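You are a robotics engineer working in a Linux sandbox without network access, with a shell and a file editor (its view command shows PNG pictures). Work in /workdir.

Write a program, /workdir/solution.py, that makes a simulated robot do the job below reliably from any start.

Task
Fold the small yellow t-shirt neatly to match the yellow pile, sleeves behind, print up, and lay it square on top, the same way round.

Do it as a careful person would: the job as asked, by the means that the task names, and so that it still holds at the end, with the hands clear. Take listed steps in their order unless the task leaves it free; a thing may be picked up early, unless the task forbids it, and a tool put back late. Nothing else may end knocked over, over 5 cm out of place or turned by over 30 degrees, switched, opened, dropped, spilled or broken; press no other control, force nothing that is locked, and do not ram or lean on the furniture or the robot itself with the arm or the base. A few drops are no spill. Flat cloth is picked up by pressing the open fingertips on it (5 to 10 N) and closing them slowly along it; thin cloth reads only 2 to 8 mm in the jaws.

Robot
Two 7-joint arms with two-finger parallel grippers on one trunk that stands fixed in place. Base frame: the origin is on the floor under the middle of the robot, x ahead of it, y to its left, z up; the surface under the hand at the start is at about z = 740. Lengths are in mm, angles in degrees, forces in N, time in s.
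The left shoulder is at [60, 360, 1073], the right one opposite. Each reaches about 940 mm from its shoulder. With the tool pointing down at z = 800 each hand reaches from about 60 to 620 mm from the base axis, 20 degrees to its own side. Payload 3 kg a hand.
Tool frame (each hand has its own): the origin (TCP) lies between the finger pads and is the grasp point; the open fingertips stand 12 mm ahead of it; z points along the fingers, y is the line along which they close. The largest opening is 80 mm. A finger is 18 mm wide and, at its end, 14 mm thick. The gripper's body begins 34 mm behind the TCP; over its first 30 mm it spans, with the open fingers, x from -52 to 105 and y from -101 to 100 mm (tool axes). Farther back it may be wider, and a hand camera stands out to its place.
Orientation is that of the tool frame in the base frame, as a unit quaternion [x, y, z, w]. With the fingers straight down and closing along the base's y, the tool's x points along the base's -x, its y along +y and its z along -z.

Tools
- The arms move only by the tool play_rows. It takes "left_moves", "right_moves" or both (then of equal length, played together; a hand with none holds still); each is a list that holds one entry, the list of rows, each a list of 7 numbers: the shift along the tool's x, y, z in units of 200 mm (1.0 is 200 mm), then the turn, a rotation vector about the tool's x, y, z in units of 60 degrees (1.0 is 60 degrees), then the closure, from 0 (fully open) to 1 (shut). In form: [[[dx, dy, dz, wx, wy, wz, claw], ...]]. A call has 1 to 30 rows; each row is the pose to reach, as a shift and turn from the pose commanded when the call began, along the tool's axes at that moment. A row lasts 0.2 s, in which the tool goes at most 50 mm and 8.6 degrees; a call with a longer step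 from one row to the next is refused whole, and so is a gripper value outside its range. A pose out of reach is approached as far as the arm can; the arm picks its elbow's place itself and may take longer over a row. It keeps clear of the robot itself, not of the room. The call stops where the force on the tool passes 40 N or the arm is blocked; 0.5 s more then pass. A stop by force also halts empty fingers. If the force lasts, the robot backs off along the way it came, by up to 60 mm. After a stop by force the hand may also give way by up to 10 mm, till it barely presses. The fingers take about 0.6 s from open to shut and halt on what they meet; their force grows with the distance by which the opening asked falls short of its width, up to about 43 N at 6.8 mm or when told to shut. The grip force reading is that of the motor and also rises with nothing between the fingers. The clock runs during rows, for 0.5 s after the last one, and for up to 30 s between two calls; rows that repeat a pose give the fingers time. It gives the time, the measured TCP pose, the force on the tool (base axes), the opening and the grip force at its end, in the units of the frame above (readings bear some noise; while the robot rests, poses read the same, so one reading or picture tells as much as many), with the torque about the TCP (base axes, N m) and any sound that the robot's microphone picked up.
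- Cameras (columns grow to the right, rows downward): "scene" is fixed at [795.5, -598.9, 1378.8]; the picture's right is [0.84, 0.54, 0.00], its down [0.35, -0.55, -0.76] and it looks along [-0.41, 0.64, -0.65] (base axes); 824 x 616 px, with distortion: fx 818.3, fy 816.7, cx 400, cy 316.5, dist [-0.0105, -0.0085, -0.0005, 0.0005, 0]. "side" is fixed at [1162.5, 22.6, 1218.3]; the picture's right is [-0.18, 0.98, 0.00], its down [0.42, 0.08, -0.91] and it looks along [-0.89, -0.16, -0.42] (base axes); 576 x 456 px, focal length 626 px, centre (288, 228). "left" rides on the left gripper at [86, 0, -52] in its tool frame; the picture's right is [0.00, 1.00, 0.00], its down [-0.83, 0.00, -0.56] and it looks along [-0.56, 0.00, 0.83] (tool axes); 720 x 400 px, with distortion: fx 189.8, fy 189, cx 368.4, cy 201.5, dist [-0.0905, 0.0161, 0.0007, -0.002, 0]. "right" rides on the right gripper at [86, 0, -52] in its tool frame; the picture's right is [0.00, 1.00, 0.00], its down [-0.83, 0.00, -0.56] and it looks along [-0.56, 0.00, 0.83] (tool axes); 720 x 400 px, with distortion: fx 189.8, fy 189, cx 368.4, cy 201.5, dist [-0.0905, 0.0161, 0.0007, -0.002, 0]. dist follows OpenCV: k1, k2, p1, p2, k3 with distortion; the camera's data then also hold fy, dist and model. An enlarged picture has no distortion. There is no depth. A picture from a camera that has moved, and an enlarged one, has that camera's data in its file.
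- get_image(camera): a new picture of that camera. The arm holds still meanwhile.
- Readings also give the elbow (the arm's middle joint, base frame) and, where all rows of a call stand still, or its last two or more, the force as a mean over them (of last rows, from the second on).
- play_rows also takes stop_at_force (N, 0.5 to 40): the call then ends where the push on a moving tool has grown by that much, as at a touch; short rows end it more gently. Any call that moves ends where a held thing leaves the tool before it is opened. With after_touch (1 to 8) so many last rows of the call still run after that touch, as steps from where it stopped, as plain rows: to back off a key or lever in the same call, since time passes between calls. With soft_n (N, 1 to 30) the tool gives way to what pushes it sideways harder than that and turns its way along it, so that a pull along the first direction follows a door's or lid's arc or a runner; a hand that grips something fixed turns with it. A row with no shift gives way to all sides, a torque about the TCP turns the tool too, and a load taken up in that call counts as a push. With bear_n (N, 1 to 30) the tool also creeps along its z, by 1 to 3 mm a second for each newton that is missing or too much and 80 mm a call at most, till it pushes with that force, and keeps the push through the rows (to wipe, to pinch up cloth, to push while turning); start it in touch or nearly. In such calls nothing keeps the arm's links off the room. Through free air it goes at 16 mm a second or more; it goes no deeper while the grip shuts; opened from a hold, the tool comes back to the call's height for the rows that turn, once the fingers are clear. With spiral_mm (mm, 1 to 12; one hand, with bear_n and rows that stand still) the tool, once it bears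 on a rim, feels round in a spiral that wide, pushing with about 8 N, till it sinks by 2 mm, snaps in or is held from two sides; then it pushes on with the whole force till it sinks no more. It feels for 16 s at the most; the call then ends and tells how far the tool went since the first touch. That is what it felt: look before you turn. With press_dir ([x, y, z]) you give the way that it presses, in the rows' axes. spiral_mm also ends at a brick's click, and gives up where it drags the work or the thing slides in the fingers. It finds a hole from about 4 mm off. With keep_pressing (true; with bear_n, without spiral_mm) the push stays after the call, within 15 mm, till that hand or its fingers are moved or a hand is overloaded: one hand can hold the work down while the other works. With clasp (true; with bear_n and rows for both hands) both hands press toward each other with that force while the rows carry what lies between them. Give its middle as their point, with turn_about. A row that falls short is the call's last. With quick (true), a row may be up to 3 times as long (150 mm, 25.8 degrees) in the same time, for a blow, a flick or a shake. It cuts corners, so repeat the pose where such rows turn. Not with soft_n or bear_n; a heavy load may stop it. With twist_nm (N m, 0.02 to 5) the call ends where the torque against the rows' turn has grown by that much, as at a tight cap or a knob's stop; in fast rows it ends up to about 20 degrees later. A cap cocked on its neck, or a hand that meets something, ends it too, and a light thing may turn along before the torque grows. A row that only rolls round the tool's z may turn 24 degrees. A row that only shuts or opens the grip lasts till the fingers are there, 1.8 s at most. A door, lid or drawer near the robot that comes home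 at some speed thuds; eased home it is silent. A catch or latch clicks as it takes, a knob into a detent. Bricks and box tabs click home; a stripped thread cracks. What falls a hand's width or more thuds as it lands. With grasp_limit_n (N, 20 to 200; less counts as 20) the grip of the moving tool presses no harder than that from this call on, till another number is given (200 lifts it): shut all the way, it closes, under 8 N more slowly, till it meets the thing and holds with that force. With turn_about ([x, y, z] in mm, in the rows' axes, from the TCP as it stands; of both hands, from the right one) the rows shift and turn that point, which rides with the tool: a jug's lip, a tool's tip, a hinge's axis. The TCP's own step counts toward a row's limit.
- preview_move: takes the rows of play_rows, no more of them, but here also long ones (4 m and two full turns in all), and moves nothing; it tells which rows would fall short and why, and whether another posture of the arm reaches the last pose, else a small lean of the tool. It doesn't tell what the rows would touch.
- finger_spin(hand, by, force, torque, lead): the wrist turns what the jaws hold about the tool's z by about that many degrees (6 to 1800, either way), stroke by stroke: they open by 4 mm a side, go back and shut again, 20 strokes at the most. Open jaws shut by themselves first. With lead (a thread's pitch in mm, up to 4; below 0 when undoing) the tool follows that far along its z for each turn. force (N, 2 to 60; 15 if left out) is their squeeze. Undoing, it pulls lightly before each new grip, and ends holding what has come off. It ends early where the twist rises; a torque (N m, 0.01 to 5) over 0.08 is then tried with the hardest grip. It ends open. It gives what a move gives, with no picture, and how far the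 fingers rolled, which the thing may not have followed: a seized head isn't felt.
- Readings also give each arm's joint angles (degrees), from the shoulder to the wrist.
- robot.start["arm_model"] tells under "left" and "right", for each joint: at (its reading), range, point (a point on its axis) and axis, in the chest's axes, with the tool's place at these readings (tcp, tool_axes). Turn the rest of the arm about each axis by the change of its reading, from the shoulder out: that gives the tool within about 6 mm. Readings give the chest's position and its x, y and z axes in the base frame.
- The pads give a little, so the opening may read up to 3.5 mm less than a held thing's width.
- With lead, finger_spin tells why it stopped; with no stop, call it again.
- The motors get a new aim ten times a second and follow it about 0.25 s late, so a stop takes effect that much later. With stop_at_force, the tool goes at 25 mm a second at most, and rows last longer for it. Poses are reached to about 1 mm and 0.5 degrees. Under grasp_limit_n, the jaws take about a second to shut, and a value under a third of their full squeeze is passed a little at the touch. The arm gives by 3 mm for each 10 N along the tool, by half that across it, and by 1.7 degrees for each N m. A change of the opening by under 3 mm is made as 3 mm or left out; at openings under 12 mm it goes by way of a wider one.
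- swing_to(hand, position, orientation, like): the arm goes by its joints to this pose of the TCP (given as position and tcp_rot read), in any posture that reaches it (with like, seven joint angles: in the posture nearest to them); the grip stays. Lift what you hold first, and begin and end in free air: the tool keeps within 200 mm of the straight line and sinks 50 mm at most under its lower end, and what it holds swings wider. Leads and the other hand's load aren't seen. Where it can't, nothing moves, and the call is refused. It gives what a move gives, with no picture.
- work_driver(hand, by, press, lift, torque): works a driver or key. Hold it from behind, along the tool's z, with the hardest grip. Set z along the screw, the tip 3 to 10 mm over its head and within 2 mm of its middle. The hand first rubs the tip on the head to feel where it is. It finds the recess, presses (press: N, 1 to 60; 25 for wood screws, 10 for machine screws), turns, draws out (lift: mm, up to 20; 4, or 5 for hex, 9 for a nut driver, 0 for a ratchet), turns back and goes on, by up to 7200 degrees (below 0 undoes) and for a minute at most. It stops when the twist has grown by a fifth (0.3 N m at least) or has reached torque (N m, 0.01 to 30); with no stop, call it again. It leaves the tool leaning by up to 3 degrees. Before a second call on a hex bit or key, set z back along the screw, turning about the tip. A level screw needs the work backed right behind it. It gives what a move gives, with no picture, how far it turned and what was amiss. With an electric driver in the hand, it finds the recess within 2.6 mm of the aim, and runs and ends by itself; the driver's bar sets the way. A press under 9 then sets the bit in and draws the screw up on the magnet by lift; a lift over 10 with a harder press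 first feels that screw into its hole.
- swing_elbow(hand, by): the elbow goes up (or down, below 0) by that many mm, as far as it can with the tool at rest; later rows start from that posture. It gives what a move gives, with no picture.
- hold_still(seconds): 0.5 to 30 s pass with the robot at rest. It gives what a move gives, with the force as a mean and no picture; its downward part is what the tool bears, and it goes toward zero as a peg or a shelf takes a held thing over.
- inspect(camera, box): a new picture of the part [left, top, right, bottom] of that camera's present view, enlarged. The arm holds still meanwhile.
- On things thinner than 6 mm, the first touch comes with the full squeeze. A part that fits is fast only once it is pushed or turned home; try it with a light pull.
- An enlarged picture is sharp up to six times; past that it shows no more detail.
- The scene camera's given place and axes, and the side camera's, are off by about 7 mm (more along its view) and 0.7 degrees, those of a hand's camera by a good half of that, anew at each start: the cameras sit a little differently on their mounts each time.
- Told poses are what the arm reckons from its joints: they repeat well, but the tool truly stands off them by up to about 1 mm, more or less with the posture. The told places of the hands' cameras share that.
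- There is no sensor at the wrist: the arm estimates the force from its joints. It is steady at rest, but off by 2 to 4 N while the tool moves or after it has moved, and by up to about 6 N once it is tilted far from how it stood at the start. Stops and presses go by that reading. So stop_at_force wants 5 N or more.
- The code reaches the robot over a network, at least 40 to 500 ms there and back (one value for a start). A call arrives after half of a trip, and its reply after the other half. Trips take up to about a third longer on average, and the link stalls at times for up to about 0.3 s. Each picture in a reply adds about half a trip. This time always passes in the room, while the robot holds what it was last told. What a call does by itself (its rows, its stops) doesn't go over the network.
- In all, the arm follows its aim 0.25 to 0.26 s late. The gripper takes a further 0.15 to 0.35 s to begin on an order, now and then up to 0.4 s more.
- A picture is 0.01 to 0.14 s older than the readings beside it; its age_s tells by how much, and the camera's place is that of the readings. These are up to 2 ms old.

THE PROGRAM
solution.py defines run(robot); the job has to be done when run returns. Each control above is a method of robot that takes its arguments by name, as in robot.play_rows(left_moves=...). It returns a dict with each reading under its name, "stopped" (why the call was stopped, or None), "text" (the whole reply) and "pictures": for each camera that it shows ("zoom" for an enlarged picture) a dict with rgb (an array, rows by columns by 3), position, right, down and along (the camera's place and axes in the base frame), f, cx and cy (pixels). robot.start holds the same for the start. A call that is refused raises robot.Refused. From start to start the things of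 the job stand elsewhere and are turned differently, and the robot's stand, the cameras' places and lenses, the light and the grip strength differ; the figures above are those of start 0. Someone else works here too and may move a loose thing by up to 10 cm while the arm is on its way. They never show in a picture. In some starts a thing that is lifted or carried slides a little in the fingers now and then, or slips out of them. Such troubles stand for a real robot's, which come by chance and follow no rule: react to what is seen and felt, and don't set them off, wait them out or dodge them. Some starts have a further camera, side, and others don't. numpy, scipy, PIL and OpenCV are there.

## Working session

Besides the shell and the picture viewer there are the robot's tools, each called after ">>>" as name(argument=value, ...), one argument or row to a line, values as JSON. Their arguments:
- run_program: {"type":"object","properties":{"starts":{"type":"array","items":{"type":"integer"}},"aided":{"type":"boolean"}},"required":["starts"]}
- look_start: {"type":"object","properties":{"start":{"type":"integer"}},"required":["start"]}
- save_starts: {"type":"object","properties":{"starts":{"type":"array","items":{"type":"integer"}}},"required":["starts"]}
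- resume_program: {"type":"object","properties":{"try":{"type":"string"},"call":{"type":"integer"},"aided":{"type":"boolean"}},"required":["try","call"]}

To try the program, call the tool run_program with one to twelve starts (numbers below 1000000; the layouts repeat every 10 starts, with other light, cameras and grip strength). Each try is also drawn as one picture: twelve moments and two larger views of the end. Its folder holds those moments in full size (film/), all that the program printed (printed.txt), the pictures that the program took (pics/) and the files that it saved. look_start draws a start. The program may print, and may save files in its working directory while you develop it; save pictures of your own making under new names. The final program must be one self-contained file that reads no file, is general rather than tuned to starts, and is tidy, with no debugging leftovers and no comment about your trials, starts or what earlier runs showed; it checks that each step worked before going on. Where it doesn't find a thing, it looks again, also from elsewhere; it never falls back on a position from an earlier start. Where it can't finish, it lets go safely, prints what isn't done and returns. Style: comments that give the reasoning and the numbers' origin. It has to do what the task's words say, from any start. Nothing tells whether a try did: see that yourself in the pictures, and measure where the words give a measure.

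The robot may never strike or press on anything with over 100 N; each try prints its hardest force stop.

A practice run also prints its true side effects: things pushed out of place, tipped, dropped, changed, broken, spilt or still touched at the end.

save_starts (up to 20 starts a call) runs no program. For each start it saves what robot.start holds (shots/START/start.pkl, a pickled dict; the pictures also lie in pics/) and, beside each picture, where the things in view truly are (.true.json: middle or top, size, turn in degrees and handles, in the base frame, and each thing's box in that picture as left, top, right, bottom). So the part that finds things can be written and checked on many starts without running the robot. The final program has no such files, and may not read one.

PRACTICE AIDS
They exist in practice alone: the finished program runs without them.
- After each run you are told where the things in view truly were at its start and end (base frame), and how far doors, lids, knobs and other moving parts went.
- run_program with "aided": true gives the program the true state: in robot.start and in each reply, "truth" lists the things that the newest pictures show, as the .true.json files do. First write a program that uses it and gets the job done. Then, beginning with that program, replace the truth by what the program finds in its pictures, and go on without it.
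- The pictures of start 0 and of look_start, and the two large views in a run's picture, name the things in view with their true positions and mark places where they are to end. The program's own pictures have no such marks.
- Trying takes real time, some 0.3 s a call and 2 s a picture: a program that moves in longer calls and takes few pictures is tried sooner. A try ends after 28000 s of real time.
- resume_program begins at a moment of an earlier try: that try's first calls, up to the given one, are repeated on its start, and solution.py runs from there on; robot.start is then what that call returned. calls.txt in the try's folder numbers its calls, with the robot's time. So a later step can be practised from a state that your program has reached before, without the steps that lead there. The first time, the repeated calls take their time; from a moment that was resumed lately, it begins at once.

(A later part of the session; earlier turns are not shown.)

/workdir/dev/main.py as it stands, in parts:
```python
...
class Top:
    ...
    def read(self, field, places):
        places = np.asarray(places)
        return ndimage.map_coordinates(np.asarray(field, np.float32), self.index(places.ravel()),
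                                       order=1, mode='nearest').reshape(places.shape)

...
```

```bash
cd /workdir; ls; ls dev; wc -l dev/main.py solution.py; diff dev/main.py solution.py | head -100
```

```text
dev
pics
runs
shots
solution.py
start0
w
armfit.py
armfit2.py
armfit3.py
base0.py
build.py
costs.py
costs2.py
e1.py
e2.py
e3.py
e4.py
e5.py
e6.py
e7.py
ed.py
final.py
lays.py
lib1.py
lib2.py
lib3.py
main.py
main_v1.py
main_v10.py
main_v2.py
main_v3.py
main_v4.py
main_v5.py
main_v6.py
main_v6a.py
main_v7.py
main_v8.py
main_v9.py
mkset.py
mock.py
mockall.sh
mont.py
pairs.py
pick.py
pilepos.py
pinches.py
red.py
seq.py
shk.py
sum.sh
t1.py
t_sides.py
tab.py
tcrease.py
tdec.py
theight.py
tmoved.py
tneck.py
tneck2.py
tneck3.py
tside.py
vis.py
  1644 dev/main.py
  1621 solution.py
  3265 total
50,56c50,52
< # Where a lengthwise fold is pinched, by the neck and by the hem; its edge comes to lie 4 farther out.
< CREASES = np.array([50 + 78j, 382 + 76j])
< # The strip's free edge and its held one, from the print's middle.  On its way to the pile it spreads by
< # about 30, more on the free side, whose flap falls open if it is too narrow.
< FREE_EDGE, HELD_EDGE = 71, 82
< # The strip's width at both ends of the crease; the hem spreads most.
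< WIDTHS = FREE_EDGE + HELD_EDGE - np.array([0, 4])
---
> # Where the lengthwise folds lie, at the u where they are held.  The strip spreads by about 30
> # on its way to the pile, most at the hem, so it is made that much narrower than the pile.
> CREASES = np.array([50 + 76j, 382 + 74j])
66,67c62,63
< TIME_LIMIT = 1700              # s; no new attempt is begun after this
< TIME_LIMIT = 950  #D
---
> TIME_LIMIT = 1500              # s; no new attempt is begun after this
> TIME_LIMIT = 900  #D
119a116,119
> def crease_at(u):
>     return np.interp(u, CREASES.real, CREASES.imag)
> 
> 
226,230d225
< def off_trunk(place):
<     """The lean that tips the wrist away from the trunk, near which a hand can't rise otherwise."""
<     return -25 * unit(place)
< 
< 
527c522
<     def rise(self, hand, lean=np.nan):
---
>     def rise(self, hand):
529,542c524
<         return to(height=max(self.height(hand), 150), lean=lean)
< 
<     def retreat(self):
<         """Park both hands.  One arm may be in the other's way, so they take turns, the higher one first."""
<         for turn, hand in product(range(3), sorted(HANDS, key=self.height, reverse=True)):
<             try:
<                 self.move(**self.approach({hand: parked(hand)}))
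<             except Mishap:
<                 log('RETREAT', turn, hand)  #D
<                 if turn:
<                     self.swing(hand, parked(hand))
<                 else:
<                     with suppress(Mishap):
<                         self.move(**{hand: [self.rise(hand, self.pose[hand][3] + off_trunk(self.place(hand)))]})
---
>         return to(height=max(self.height(hand), 150))
799,801c781,782
<     # A crease ends twice the width from where it would lie flat.  The fingers stop 32 short of that:
<     # it lies 20 beyond them, and the two folds are round.
<     return out + [Stop(CREASES + 1j * (32 + v - 2 * widths), np.full(2, height), 1j * lean)
---
>     # A crease ends twice the width from where it would lie flat, and 20 beyond the fingers.
>     return out + [Stop(CREASES + 1j * (20 + v - 2 * widths), np.full(2, height), 1j * lean)
805,808d785
< # The middle line of the strip that this leaves.
< STRIP_LINE = 1j * np.mean(CREASES.imag - 1.5 * WIDTHS)
< 
< 
1095c1072,1073
<         stops, strip = draping(WIDTHS), STRIP_LINE + mirrored([-10 + 85j, 400 + 80j])
---
>         stops, middle = draping(2 * CREASES.imag), -2j * crease_at(WAIST)
>         strip = middle + mirrored([-10 + 85j, 400 + 80j])
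1099c1077
<             waists = [[frame(WAIST - 10 + STRIP_LINE + off) + side * 60j * frame.axis * cis(turn) for side in (-1, 1)]
---
>             waists = [[frame(WAIST - 10 + middle + off) + side * 60j * frame.axis * cis(turn) for side in (-1, 1)]
1430,1432c1408,1410
<         # Half of this crease's error goes into the width, and half into the print's being off the middle.
<         self.follow(plan, draping(WIDTHS + errors / 2), abs(crease.places[0] - crease.places[1]))
<         self.strip = Frame(plan.frame(STRIP_LINE), plan.frame.axis, crease.frame.sign)
---
>         # Most of this crease's error is made up for by the next, so that the width comes out right.
>         self.follow(plan, draping(2 * CREASES.imag + 0.3 * errors), abs(crease.places[0] - crease.places[1]))
>         self.strip = Frame(plan.frame(-2j * crease_at(WAIST)), plan.frame.axis, crease.frame.sign)
1458,1463c1436,1438
<         errors, length = np.abs(sides.imag) - [FREE_EDGE, HELD_EDGE], np.percentile(local.real, 99.9)
<         excess = errors.sum(1)
<         # The collar half shows on the pile, so that its flaws count more.
<         flaws = (np.abs(errors[:3].mean(0)).max() / 13, np.abs(excess[:4] - 2).max() / 15, excess.max() / 24, abs(slant) / 9,
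<                  (length - HEM_CORNER.real) / 40, np.interp(self.room.waist_cost(waist) / FEASIBLE, [0, 1.5, 6], [0, 1, 1.4]))
<         ends = np.percentile(local.real, [0.1, 99.9])  #D
---
>         excess, ends = np.diff(sides.imag)[:, 0] - 2 * crease_at(us), np.percentile(local.real, [0.1, 99.9])
>         flaws = (excess.max() / 26, -excess[:4].min() / 16, abs(sides.imag[:2].mean()) / 15, abs(slant) / 9,
>                  (ends[1] - 402) / 40, np.interp(self.room.waist_cost(waist), [0, 1.5 * FEASIBLE, 6 * FEASIBLE], [0, 1, 1.4]))
1476c1451
<             for side in np.abs(distances - HELD_EDGE).mean(0).argsort():
---
>             for side in np.abs(distances - crease_at(sides.real)).mean(0).argsort():
1478c1453
<                 errors = np.interp(CREASES.real, sides.real[:, 0], distances[:, side]) - HELD_EDGE
---
>                 errors = np.interp(CREASES.real, sides.real[:, 0], distances[:, side]) - CREASES.imag
1480c1455
<                 if abs(errors[0]) < 16 and self.drape([Edge(turned(CREASES + 1j * (errors - 2)), turned, 0)], errors):
```

```bash
cd /workdir; cp dev/main.py dev/main_v11.py; cp dev/main.py solution.py; python3 -c "import ast;ast.parse(open('solution.py').read())"
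```

```text
(no output)
```

>>> run_program(
  starts=[300,301,302,303,304,305,306,307,308,309,313,318],
)

```text
start 300: the program ran to its end; ended at 210 s after 75 calls; force stops 0; side effects: none; picture: runs/023_start300/film.png
truly, at the start (base frame, mm): small yellow t-shirt middle [663.0, -218.0, 770.0], its own corners (two of the hem, then the upper outer ends) [[629.0, -236.0, 747.0], [657.0, -236.0, 741.0], [725.0, -300.0, 741.0], [628.0, -120.0, 741.0]], the middle of its top edge [704.0, -190.0, 741.0], 21% lying open; folded yellow t-shirt middle [382.0, -171.0, 771.0], turned -86.0 degrees; folded yellow t-shirt middle [394.0, -165.0, 750.0], turned -88.0 degrees
truly, at the end (base frame, mm): small yellow t-shirt middle [368.0, -173.0, 798.0], its own corners (two of the hem, then the upper outer ends) [[441.0, -148.0, 803.0], [441.0, -215.0, 790.0], [411.0, -124.0, 794.0], [424.0, -142.0, 805.0]], the middle of its top edge [489.0, -165.0, 783.0], 28% lying open; green cuticle gel bottle middle [295.0, 788.0, 777.0], turned -85.0 degrees; blue primer bottle middle [385.0, 788.0, 777.0], turned -96.0 degrees; pink base coat bottle middle [340.0, 854.0, 777.0], turned -87.0 degrees; white top coat bottle middle [475.0, 788.0, 777.0], turned -86.0 degrees; red color coat bottle middle [430.0, 854.0, 777.0], turned -93.0 degrees; bamboo towel tray middle [380.0, 620.0, 751.0], turned -90.0 degrees; black bottle holder middle [570.0, 752.0, 751.0], turned -90.0 degrees
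The shirt lies folded on the pile.

start 301: the program ran to its end; ended at 256 s after 72 calls; force stops 0; side effects: none; picture: runs/023_start301/film.png
truly, at the start (base frame, mm): small yellow t-shirt middle [699.0, -44.0, 770.0], its own corners (two of the hem, then the upper outer ends) [[665.0, -61.0, 747.0], [692.0, -62.0, 741.0], [760.0, -127.0, 741.0], [666.0, 55.0, 741.0]], the middle of its top edge [740.0, -16.0, 741.0], 21% lying open; black bottle pump middle [952.0, 29.0, 816.0], turned 0.0 degrees; black bottle pump middle [952.0, -46.0, 816.0], turned 0.0 degrees; folded yellow t-shirt middle [388.0, -41.0, 771.0], turned -93.0 degrees; folded yellow t-shirt middle [398.0, -41.0, 750.0], turned -96.0 degrees; purple towel middle [644.0, 578.0, 761.0], its own corners [[745.0, 656.0, 746.0], [661.0, 573.0, 742.0], [703.0, 487.0, 743.0], [509.0, 594.0, 743.0]], 29% lying open
truly, at the end (base frame, mm): small yellow t-shirt middle [386.0, -36.0, 799.0], its own corners (two of the hem, then the upper outer ends) [[478.0, -1.0, 783.0], [440.0, -70.0, 794.0], [452.0, 11.0, 801.0], [433.0, -58.0, 786.0]], the middle of its top edge [497.0, -51.0, 783.0], 27% lying open; bamboo towel tray middle [380.0, 720.0, 751.0], turned -90.0 degrees; black bottle holder middle [570.0, 852.0, 751.0], turned -90.0 degrees
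The shirt lies folded on the pile.

start 302: the program ran to its end; ended at 351 s after 108 calls; force stops 0; side effects: none; picture: runs/023_start302/film.png
truly, at the start (base frame, mm): small yellow t-shirt middle [692.0, -66.0, 770.0], its own corners (two of the hem, then the upper outer ends) [[654.0, -68.0, 747.0], [679.0, -80.0, 741.0], [716.0, -166.0, 741.0], [700.0, 38.0, 741.0]], the middle of its top edge [741.0, -57.0, 741.0], 21% lying open; folded yellow t-shirt middle [371.0, 6.0, 771.0], turned -95.0 degrees; folded yellow t-shirt middle [381.0, 4.0, 750.0], turned -98.0 degrees; black bottle pump middle [952.0, 79.0, 816.0], turned 0.0 degrees
truly, at the end (base frame, mm): small yellow t-shirt middle [361.0, 4.0, 799.0], its own corners (two of the hem, then the upper outer ends) [[438.0, 84.0, 783.0], [423.0, -12.0, 788.0], [421.0, 37.0, 789.0], [404.0, -40.0, 815.0]], the middle of its top edge [472.0, -8.0, 783.0], 26% lying open; bamboo towel tray middle [380.0, 770.0, 751.0], turned -90.0 degrees; black bottle holder middle [570.0, 902.0, 751.0], turned -90.0 degrees
The shirt lies folded on the pile.

start 303: the program ran to its end; ended at 211 s after 68 calls; force stops 0; side effects: none; picture: runs/023_start303/film.png
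truly, at the start (base frame, mm): small yellow t-shirt middle [719.0, 203.0, 771.0], its own corners (two of the hem, then the upper outer ends) [[683.0, 192.0, 747.0], [709.0, 186.0, 741.0], [763.0, 109.0, 741.0], [707.0, 306.0, 741.0]], the middle of its top edge [765.0, 221.0, 741.0], 22% lying open; folded yellow t-shirt middle [423.0, 229.0, 771.0], turned -94.0 degrees; folded yellow t-shirt middle [433.0, 228.0, 750.0], turned -97.0 degrees; black bottle pump middle [1002.0, 129.0, 816.0], turned 0.0 degrees
truly, at the end (base frame, mm): small yellow t-shirt middle [421.0, 227.0, 799.0], its own corners (two of the hem, then the upper outer ends) [[485.0, 263.0, 796.0], [501.0, 163.0, 798.0], [486.0, 246.0, 789.0], [474.0, 172.0, 808.0]], the middle of its top edge [533.0, 227.0, 783.0], 26% lying open; bamboo towel tray middle [430.0, 970.0, 751.0], turned -90.0 degrees
The shirt lies folded on the pile.

start 304: the program ran to its end; ended at 959 s after 311 calls; force stops 0; side effects: none; picture: runs/023_start304/film.png
truly, at the start (base frame, mm): small yellow t-shirt middle [662.0, 45.0, 770.0], its own corners (two of the hem, then the upper outer ends) [[624.0, 40.0, 747.0], [650.0, 30.0, 741.0], [691.0, -54.0, 741.0], [665.0, 149.0, 741.0]], the middle of its top edge [710.0, 56.0, 741.0], 21% lying open; folded yellow t-shirt middle [388.0, 2.0, 771.0], turned -94.0 degrees; folded yellow t-shirt middle [398.0, 2.0, 750.0], turned -96.0 degrees
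truly, at the end (base frame, mm): small yellow t-shirt middle [607.0, 239.0, 752.0], its own corners (two of the hem, then the upper outer ends) [[732.0, 423.0, 742.0], [573.0, 352.0, 742.0], [675.0, 37.0, 746.0], [465.0, 326.0, 746.0]], the middle of its top edge [492.0, 152.0, 742.0], 50% lying open; bamboo towel tray middle [380.0, 770.0, 751.0], turned -90.0 degrees; green cuticle gel bottle middle [295.0, 938.0, 777.0], turned -85.0 degrees; blue primer bottle middle [385.0, 938.0, 777.0], turned -96.0 degrees; white top coat bottle middle [475.0, 938.0, 777.0], turned -86.0 degrees; pink base coat bottle middle [340.0, 1004.0, 777.0], turned -87.0 degrees; red color coat bottle middle [430.0, 1004.0, 777.0], turned -93.0 degrees; black bottle holder middle [570.0, 902.0, 751.0], turned -90.0 degrees
Starting over: the left arm fell short
Starting over: the left arm fell short
Starting over: the left arm fell short
Starting over: the sides don't fold evenly
Not done: the shirt is not folded and on the pile.

start 305: the program ran to its end; ended at 230 s after 75 calls; force stops 0; side effects: none; picture: runs/023_start305/film.png
truly, at the start (base frame, mm): small yellow t-shirt middle [731.0, -117.0, 770.0], its own corners (two of the hem, then the upper outer ends) [[697.0, -134.0, 747.0], [724.0, -135.0, 741.0], [792.0, -200.0, 741.0], [698.0, -18.0, 741.0]], the middle of its top edge [772.0, -89.0, 741.0], 22% lying open; folded yellow t-shirt middle [430.0, -63.0, 771.0], turned -84.0 degrees; folded yellow t-shirt middle [441.0, -54.0, 750.0], turned -86.0 degrees
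truly, at the end (base frame, mm): small yellow t-shirt middle [424.0, -71.0, 797.0], its own corners (two of the hem, then the upper outer ends) [[503.0, -15.0, 791.0], [507.0, -72.0, 788.0], [490.0, -32.0, 794.0], [458.0, -120.0, 805.0]], the middle of its top edge [528.0, -73.0, 783.0], 26% lying open; bamboo towel tray middle [430.0, 720.0, 751.0], turned -90.0 degrees; green cuticle gel bottle middle [345.0, 888.0, 777.0], turned -85.0 degrees; blue primer bottle middle [435.0, 888.0, 777.0], turned -96.0 degrees; pink base coat bottle middle [390.0, 954.0, 777.0], turned -87.0 degrees; white top coat bottle middle [525.0, 888.0, 777.0], turned -86.0 degrees; red color coat bottle middle [480.0, 954.0, 777.0], turned -93.0 degrees
The shirt lies folded on the pile.

start 306: the program ran to its end; ended at 459 s after 148 calls; force stops 0; side effects: none; picture: runs/023_start306/film.png
truly, at the start (base frame, mm): small yellow t-shirt middle [721.0, -224.0, 770.0], its own corners (two of the hem, then the upper outer ends) [[689.0, -203.0, 747.0], [702.0, -227.0, 741.0], [679.0, -318.0, 741.0], [790.0, -146.0, 741.0]], the middle of its top edge [765.0, -246.0, 741.0], 22% lying open; folded yellow t-shirt middle [472.0, -56.0, 771.0], turned -139.0 degrees; folded yellow t-shirt middle [478.0, -64.0, 750.0], turned -142.0 degrees; black bottle pump middle [870.0, -476.0, 816.0], turned -45.0 degrees
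truly, at the end (base frame, mm): small yellow t-shirt middle [473.0, -43.0, 802.0], its own corners (two of the hem, then the upper outer ends) [[564.0, -85.0, 788.0], [512.0, -97.0, 793.0], [549.0, -46.0, 807.0], [474.0, -117.0, 803.0]], the middle of its top edge [549.0, -122.0, 786.0], 24% lying open
Starting over: the sides don't fold evenly
The shirt lies folded on the pile.

start 307: the program ran to its end; ended at 423 s after 130 calls; force stops 0; side effects: none; picture: runs/023_start307/film.png
truly, at the start (base frame, mm): small yellow t-shirt middle [659.0, -272.0, 770.0], its own corners (two of the hem, then the upper outer ends) [[629.0, -295.0, 747.0], [656.0, -291.0, 741.0], [735.0, -342.0, 741.0], [609.0, -181.0, 741.0]], the middle of its top edge [695.0, -237.0, 741.0], 21% lying open; folded yellow t-shirt middle [375.0, -236.0, 771.0], turned -91.0 degrees; folded yellow t-shirt middle [385.0, -234.0, 750.0], turned -93.0 degrees; purple towel middle [644.0, 378.0, 761.0], its own corners [[745.0, 456.0, 746.0], [662.0, 373.0, 742.0], [704.0, 287.0, 743.0], [509.0, 394.0, 743.0]], 29% lying open
truly, at the end (base frame, mm): small yellow t-shirt middle [360.0, -247.0, 797.0], its own corners (two of the hem, then the upper outer ends) [[462.0, -210.0, 788.0], [439.0, -320.0, 803.0], [414.0, -222.0, 805.0], [410.0, -285.0, 801.0]], the middle of its top edge [456.0, -263.0, 787.0], 25% lying open; blue primer bottle middle [385.0, 688.0, 777.0], turned -96.0 degrees; red color coat bottle middle [430.0, 754.0, 777.0], turned -93.0 degrees; white top coat bottle middle [475.0, 688.0, 777.0], turned -86.0 degrees; bamboo towel tray middle [380.0, 520.0, 751.0], turned -90.0 degrees; black bottle holder middle [570.0, 652.0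, 751.0], turned -90.0 degrees
Starting over: the left arm fell short
The shirt lies folded on the pile.

start 308: the program ran to its end; ended at 994 s after 298 calls; force stops 0; side effects: none; picture: runs/023_start308/film.png
truly, at the start (base frame, mm): small yellow t-shirt middle [678.0, 50.0, 770.0], its own corners (two of the hem, then the upper outer ends) [[640.0, 47.0, 747.0], [665.0, 35.0, 741.0], [702.0, -50.0, 741.0], [685.0, 153.0, 741.0]], the middle of its top edge [727.0, 59.0, 741.0], 21% lying open; black bottle pump middle [952.0, -21.0, 816.0], turned 0.0 degrees; folded yellow t-shirt middle [359.0, 22.0, 771.0], turned -87.0 degrees; folded yellow t-shirt middle [369.0, 27.0, 750.0], turned -90.0 degrees; black bottle pump middle [952.0, 54.0, 816.0], turned 0.0 degrees
truly, at the end (base frame, mm): small yellow t-shirt middle [619.0, 290.0, 746.0], its own corners (two of the hem, then the upper outer ends) [[501.0, 357.0, 763.0], [741.0, 454.0, 764.0], [477.0, 442.0, 750.0], [656.0, 35.0, 745.0]], the middle of its top edge [502.0, 183.0, 742.0], 58% lying open; bamboo towel tray middle [380.0, 820.0, 751.0], turned -90.0 degrees; green cuticle gel bottle middle [295.0, 988.0, 777.0], turned -85.0 degrees; blue primer bottle middle [385.0, 988.0, 777.0], turned -96.0 degrees; white top coat bottle middle [475.0, 988.0, 777.0], turned -86.0 degrees; pink base coat bottle middle [340.0, 1054.0, 777.0], turned -87.0 degrees
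Starting over: the left arm fell short
Starting over: the sides don't fold evenly
Starting over: the arms would meet
Not done: the shirt is not folded and on the pile.

start 309: the program ran to its end; ended at 605 s after 180 calls; force stops 0; side effects: none; picture: runs/023_start309/film.png
truly, at the start (base frame, mm): small yellow t-shirt middle [644.0, -107.0, 771.0], its own corners (two of the hem, then the upper outer ends) [[610.0, -124.0, 747.0], [637.0, -125.0, 741.0], [705.0, -190.0, 741.0], [611.0, -8.0, 741.0]], the middle of its top edge [685.0, -79.0, 741.0], 21% lying open; folded yellow t-shirt middle [383.0, -195.0, 771.0], turned -87.0 degrees; folded yellow t-shirt middle [394.0, -189.0, 750.0], turned -90.0 degrees
truly, at the end (base frame, mm): small yellow t-shirt middle [365.0, -197.0, 799.0], its own corners (two of the hem, then the upper outer ends) [[460.0, -131.0, 784.0], [462.0, -237.0, 812.0], [390.0, -147.0, 815.0], [397.0, -231.0, 793.0]], the middle of its top edge [462.0, -194.0, 800.0], 24% lying open; white top coat bottle middle [475.0, 788.0, 777.0], turned -86.0 degrees; bamboo towel tray middle [380.0, 620.0, 751.0], turned -90.0 degrees; black bottle holder middle [570.0, 752.0, 751.0], turned -90.0 degrees
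The shirt lies folded on the pile.

start 313: the program ran to its end; ended at 1026 s after 342 calls; force stops 0; side effects: none; picture: runs/023_start313/film.png
truly, at the start (base frame, mm): small yellow t-shirt middle [719.0, 203.0, 771.0], its own corners (two of the hem, then the upper outer ends) [[682.0, 193.0, 747.0], [709.0, 186.0, 741.0], [763.0, 110.0, 741.0], [706.0, 306.0, 741.0]], the middle of its top edge [765.0, 222.0, 741.0], 22% lying open; folded yellow t-shirt middle [423.0, 229.0, 771.0], turned -94.0 degrees; folded yellow t-shirt middle [433.0, 228.0, 750.0], turned -97.0 degrees
truly, at the end (base frame, mm): small yellow t-shirt middle [447.0, 243.0, 769.0], its own corners (two of the hem, then the upper outer ends) [[336.0, 21.0, 742.0], [549.0, 196.0, 795.0], [389.0, 483.0, 746.0], [580.0, 81.0, 745.0]], the middle of its top edge [564.0, 336.0, 742.0], 55% lying open; bamboo towel tray middle [430.0, 970.0, 751.0], turned -90.0 degrees
Starting over: the sides don't fold evenly
Starting over: the sides don't fold evenly

start 318: the program ran to its end; ended at 252 s after 78 calls; force stops 0; side effects: none; picture: runs/023_start318/film.png
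truly, at the start (base frame, mm): small yellow t-shirt middle [678.0, 50.0, 770.0], its own corners (two of the hem, then the upper outer ends) [[640.0, 47.0, 747.0], [665.0, 35.0, 741.0], [702.0, -50.0, 741.0], [685.0, 153.0, 741.0]], the middle of its top edge [727.0, 59.0, 741.0], 21% lying open; folded yellow t-shirt middle [359.0, 22.0, 771.0], turned -87.0 degrees; folded yellow t-shirt middle [369.0, 27.0, 750.0], turned -90.0 degrees; black bottle pump middle [952.0, -21.0, 816.0], turned 0.0 degrees; black bottle pump middle [952.0, 54.0, 816.0], turned 0.0 degrees; black bottle pump middle [952.0, 129.0, 816.0], turned 0.0 degrees
truly, at the end (base frame, mm): small yellow t-shirt middle [357.0, 25.0, 800.0], its own corners (two of the hem, then the upper outer ends) [[423.0, 107.0, 795.0], [424.0, -18.0, 783.0], [406.0, 85.0, 808.0], [422.0, -21.0, 804.0]], the middle of its top edge [459.0, 20.0, 783.0], 25% lying open; bamboo towel tray middle [380.0, 820.0, 751.0], turned -90.0 degrees; green cuticle gel bottle middle [295.0, 988.0, 777.0], turned -85.0 degrees
The shirt lies folded on the pile.
```

```bash
cd /workdir; python3 dev/tab.py 023; cat dev/sum.sh; cat dev/tab.py
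```

```text
23309 hem 1 r  1 far  73  77  78  78  81  71 | held  78  77  75  73  76  81 | sl  2 -> far  84 held  98 W 181 L 218 col   2
23308 hem 1 r -1 far  65  65  66  67  66  58 | held  92  94  87  87  92  95 | sl  3 -> far  84 held  99 W 183 L 216 col -20
23302 hem 1 r -1 far  73  79  81  81  79  77 | held  82  83  82  82  82  82 | sl  0 -> far  91 held  93 W 184 L 220 col  -4
23301 hem 1 r  1 far  66  67  71  74  72  72 | held  79  85  78  77  87  93 | sl -0 -> far  91 held  93 W 184 L 221 col   2
23303 nec 1 l -1 far  73  77  82  90  65  65 | held  81  76  70  67  67  67 | sl -5 -> far  95 held  89 W 185 L 219 col   1
23306 hem 1 r -1 far  65  67  68  69  68  66 | held  92  87  83  82  86  89 | sl  3 -> far  84 held 102 W 186 L 220 col   1
23318 hem 1 r -1 far  73  74  74  73  70  64 | held  84  83  79  77  76  78 | sl -1 -> far  91 held  96 W 187 L 209 col -20
23305 nec 1 l -1 far  74  75  76  75  72  70 | held  84  82  79  79  79  77 | sl -6 -> far 106 held  87 W 193 L 217 col  -3
23307 nec 1 r  1 far  66  67  69  69  68  68 | held  93  87  81  75  82  89 | sl  0 -> far  83 held 111 W 194 L 219 col  11
23300 nec 1 r -1 far  67  69  71  72  71  64 | held  86  85  84  86  86  86 | sl  8 -> far  96 held  98 W 195 L 226 col  -1
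23304 nec 1 l -1 far  63  67  71  74  67  68 | held 105  96  90  97  94  88 | sl -4 -> far  92 held 107 W 200 L 244 col -14
23313 hem 1 r -1 far  68  68  71  71  69  63 | held  87  87  87  82  84  85 | sl -6 -> far 108 held 107 W 215 L 209 col -23
23309 hem 1 r  1 far  76  77  76  77  77  87 | held  80  78  79  78  80  81 | sl  2 -> far 135 held  98 W 233 L 217 col  18
# usage: sum.sh RUN
for d in runs/$1_start*; do echo "== $d"; awk '/^  t=/{t=$1; sub(/t=/,"",t); t=int(t)} /^(lay|MISHAP|REDO|EMPTY|WEDGED|corner)/{printf "%s %s %s; ", t,($1=="lay"?$2:$1),($1=="lay"?$3:($1=="MISHAP"?$3" "$5:""))} /^TAIL/{printf "T%d ",$3} /^STRIP/{sub(/.*excess/,""); printf "STRIP %s; ",$0} /^END/{printf "%s; ",$0}' $d/log.txt; echo; done
import re,glob,sys,numpy as np
num=lambda s:[float(x) for x in re.findall(r'-?\d+\.?\d*',s)]
rows=[]
for f in sorted(sum([glob.glob('/workdir/runs/%s_start*/log.txt'%r) for r in sys.argv[1:]],[])):
    strip=None; last='';dr=None;nd=0
    for l in open(f):
        if l.startswith('lay '):
            w=l.split()
            if w[1]=='drape': dr=(w[3][0],-int(w[6]),float(w[2])); nd+=1
            else: last=w[1]; nd=0
        if l.startswith('STRIP'):
            s=num(l.split('sides')[1].split('excess')[0]); strip=(np.array(s).reshape(2,-1),num(l.split('slant')[1])[0],num(l.split('ends')[1])[:2])
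        if l.startswith('END') and strip is not None:
            n=num(l[:l.index('size')]); c=num(l.split('collar')[1])[0] if 'collar' in l else np.nan
            S,sl,en=strip; sg=dr[1]
            # pile frame: v to the left of u ; strip frame v*sign
            e=np.array(n[2:4]); e=e if sg>0 else -e[::-1]
            rows.append((e[1]-e[0],f[14:26],last[:3],nd,dr,S,sl,e,c*sg,n[1]-n[0])); strip=None
for w,f,last,nd,dr,S,sl,e,c,L in sorted(rows,key=lambda r:r[0]):
    print(f[1:3]+f[9:],last,nd,dr[0],'%2d'%dr[1],'far',' '.join('%3d'%-x for x in S[0]),'| held',' '.join('%3d'%x for x in S[1]),'| sl%3.0f'%sl,'-> far%4.0f held%4.0f W%4.0f L%4.0f col%4.0f'%(-e[0],e[1],w,L,c))
```

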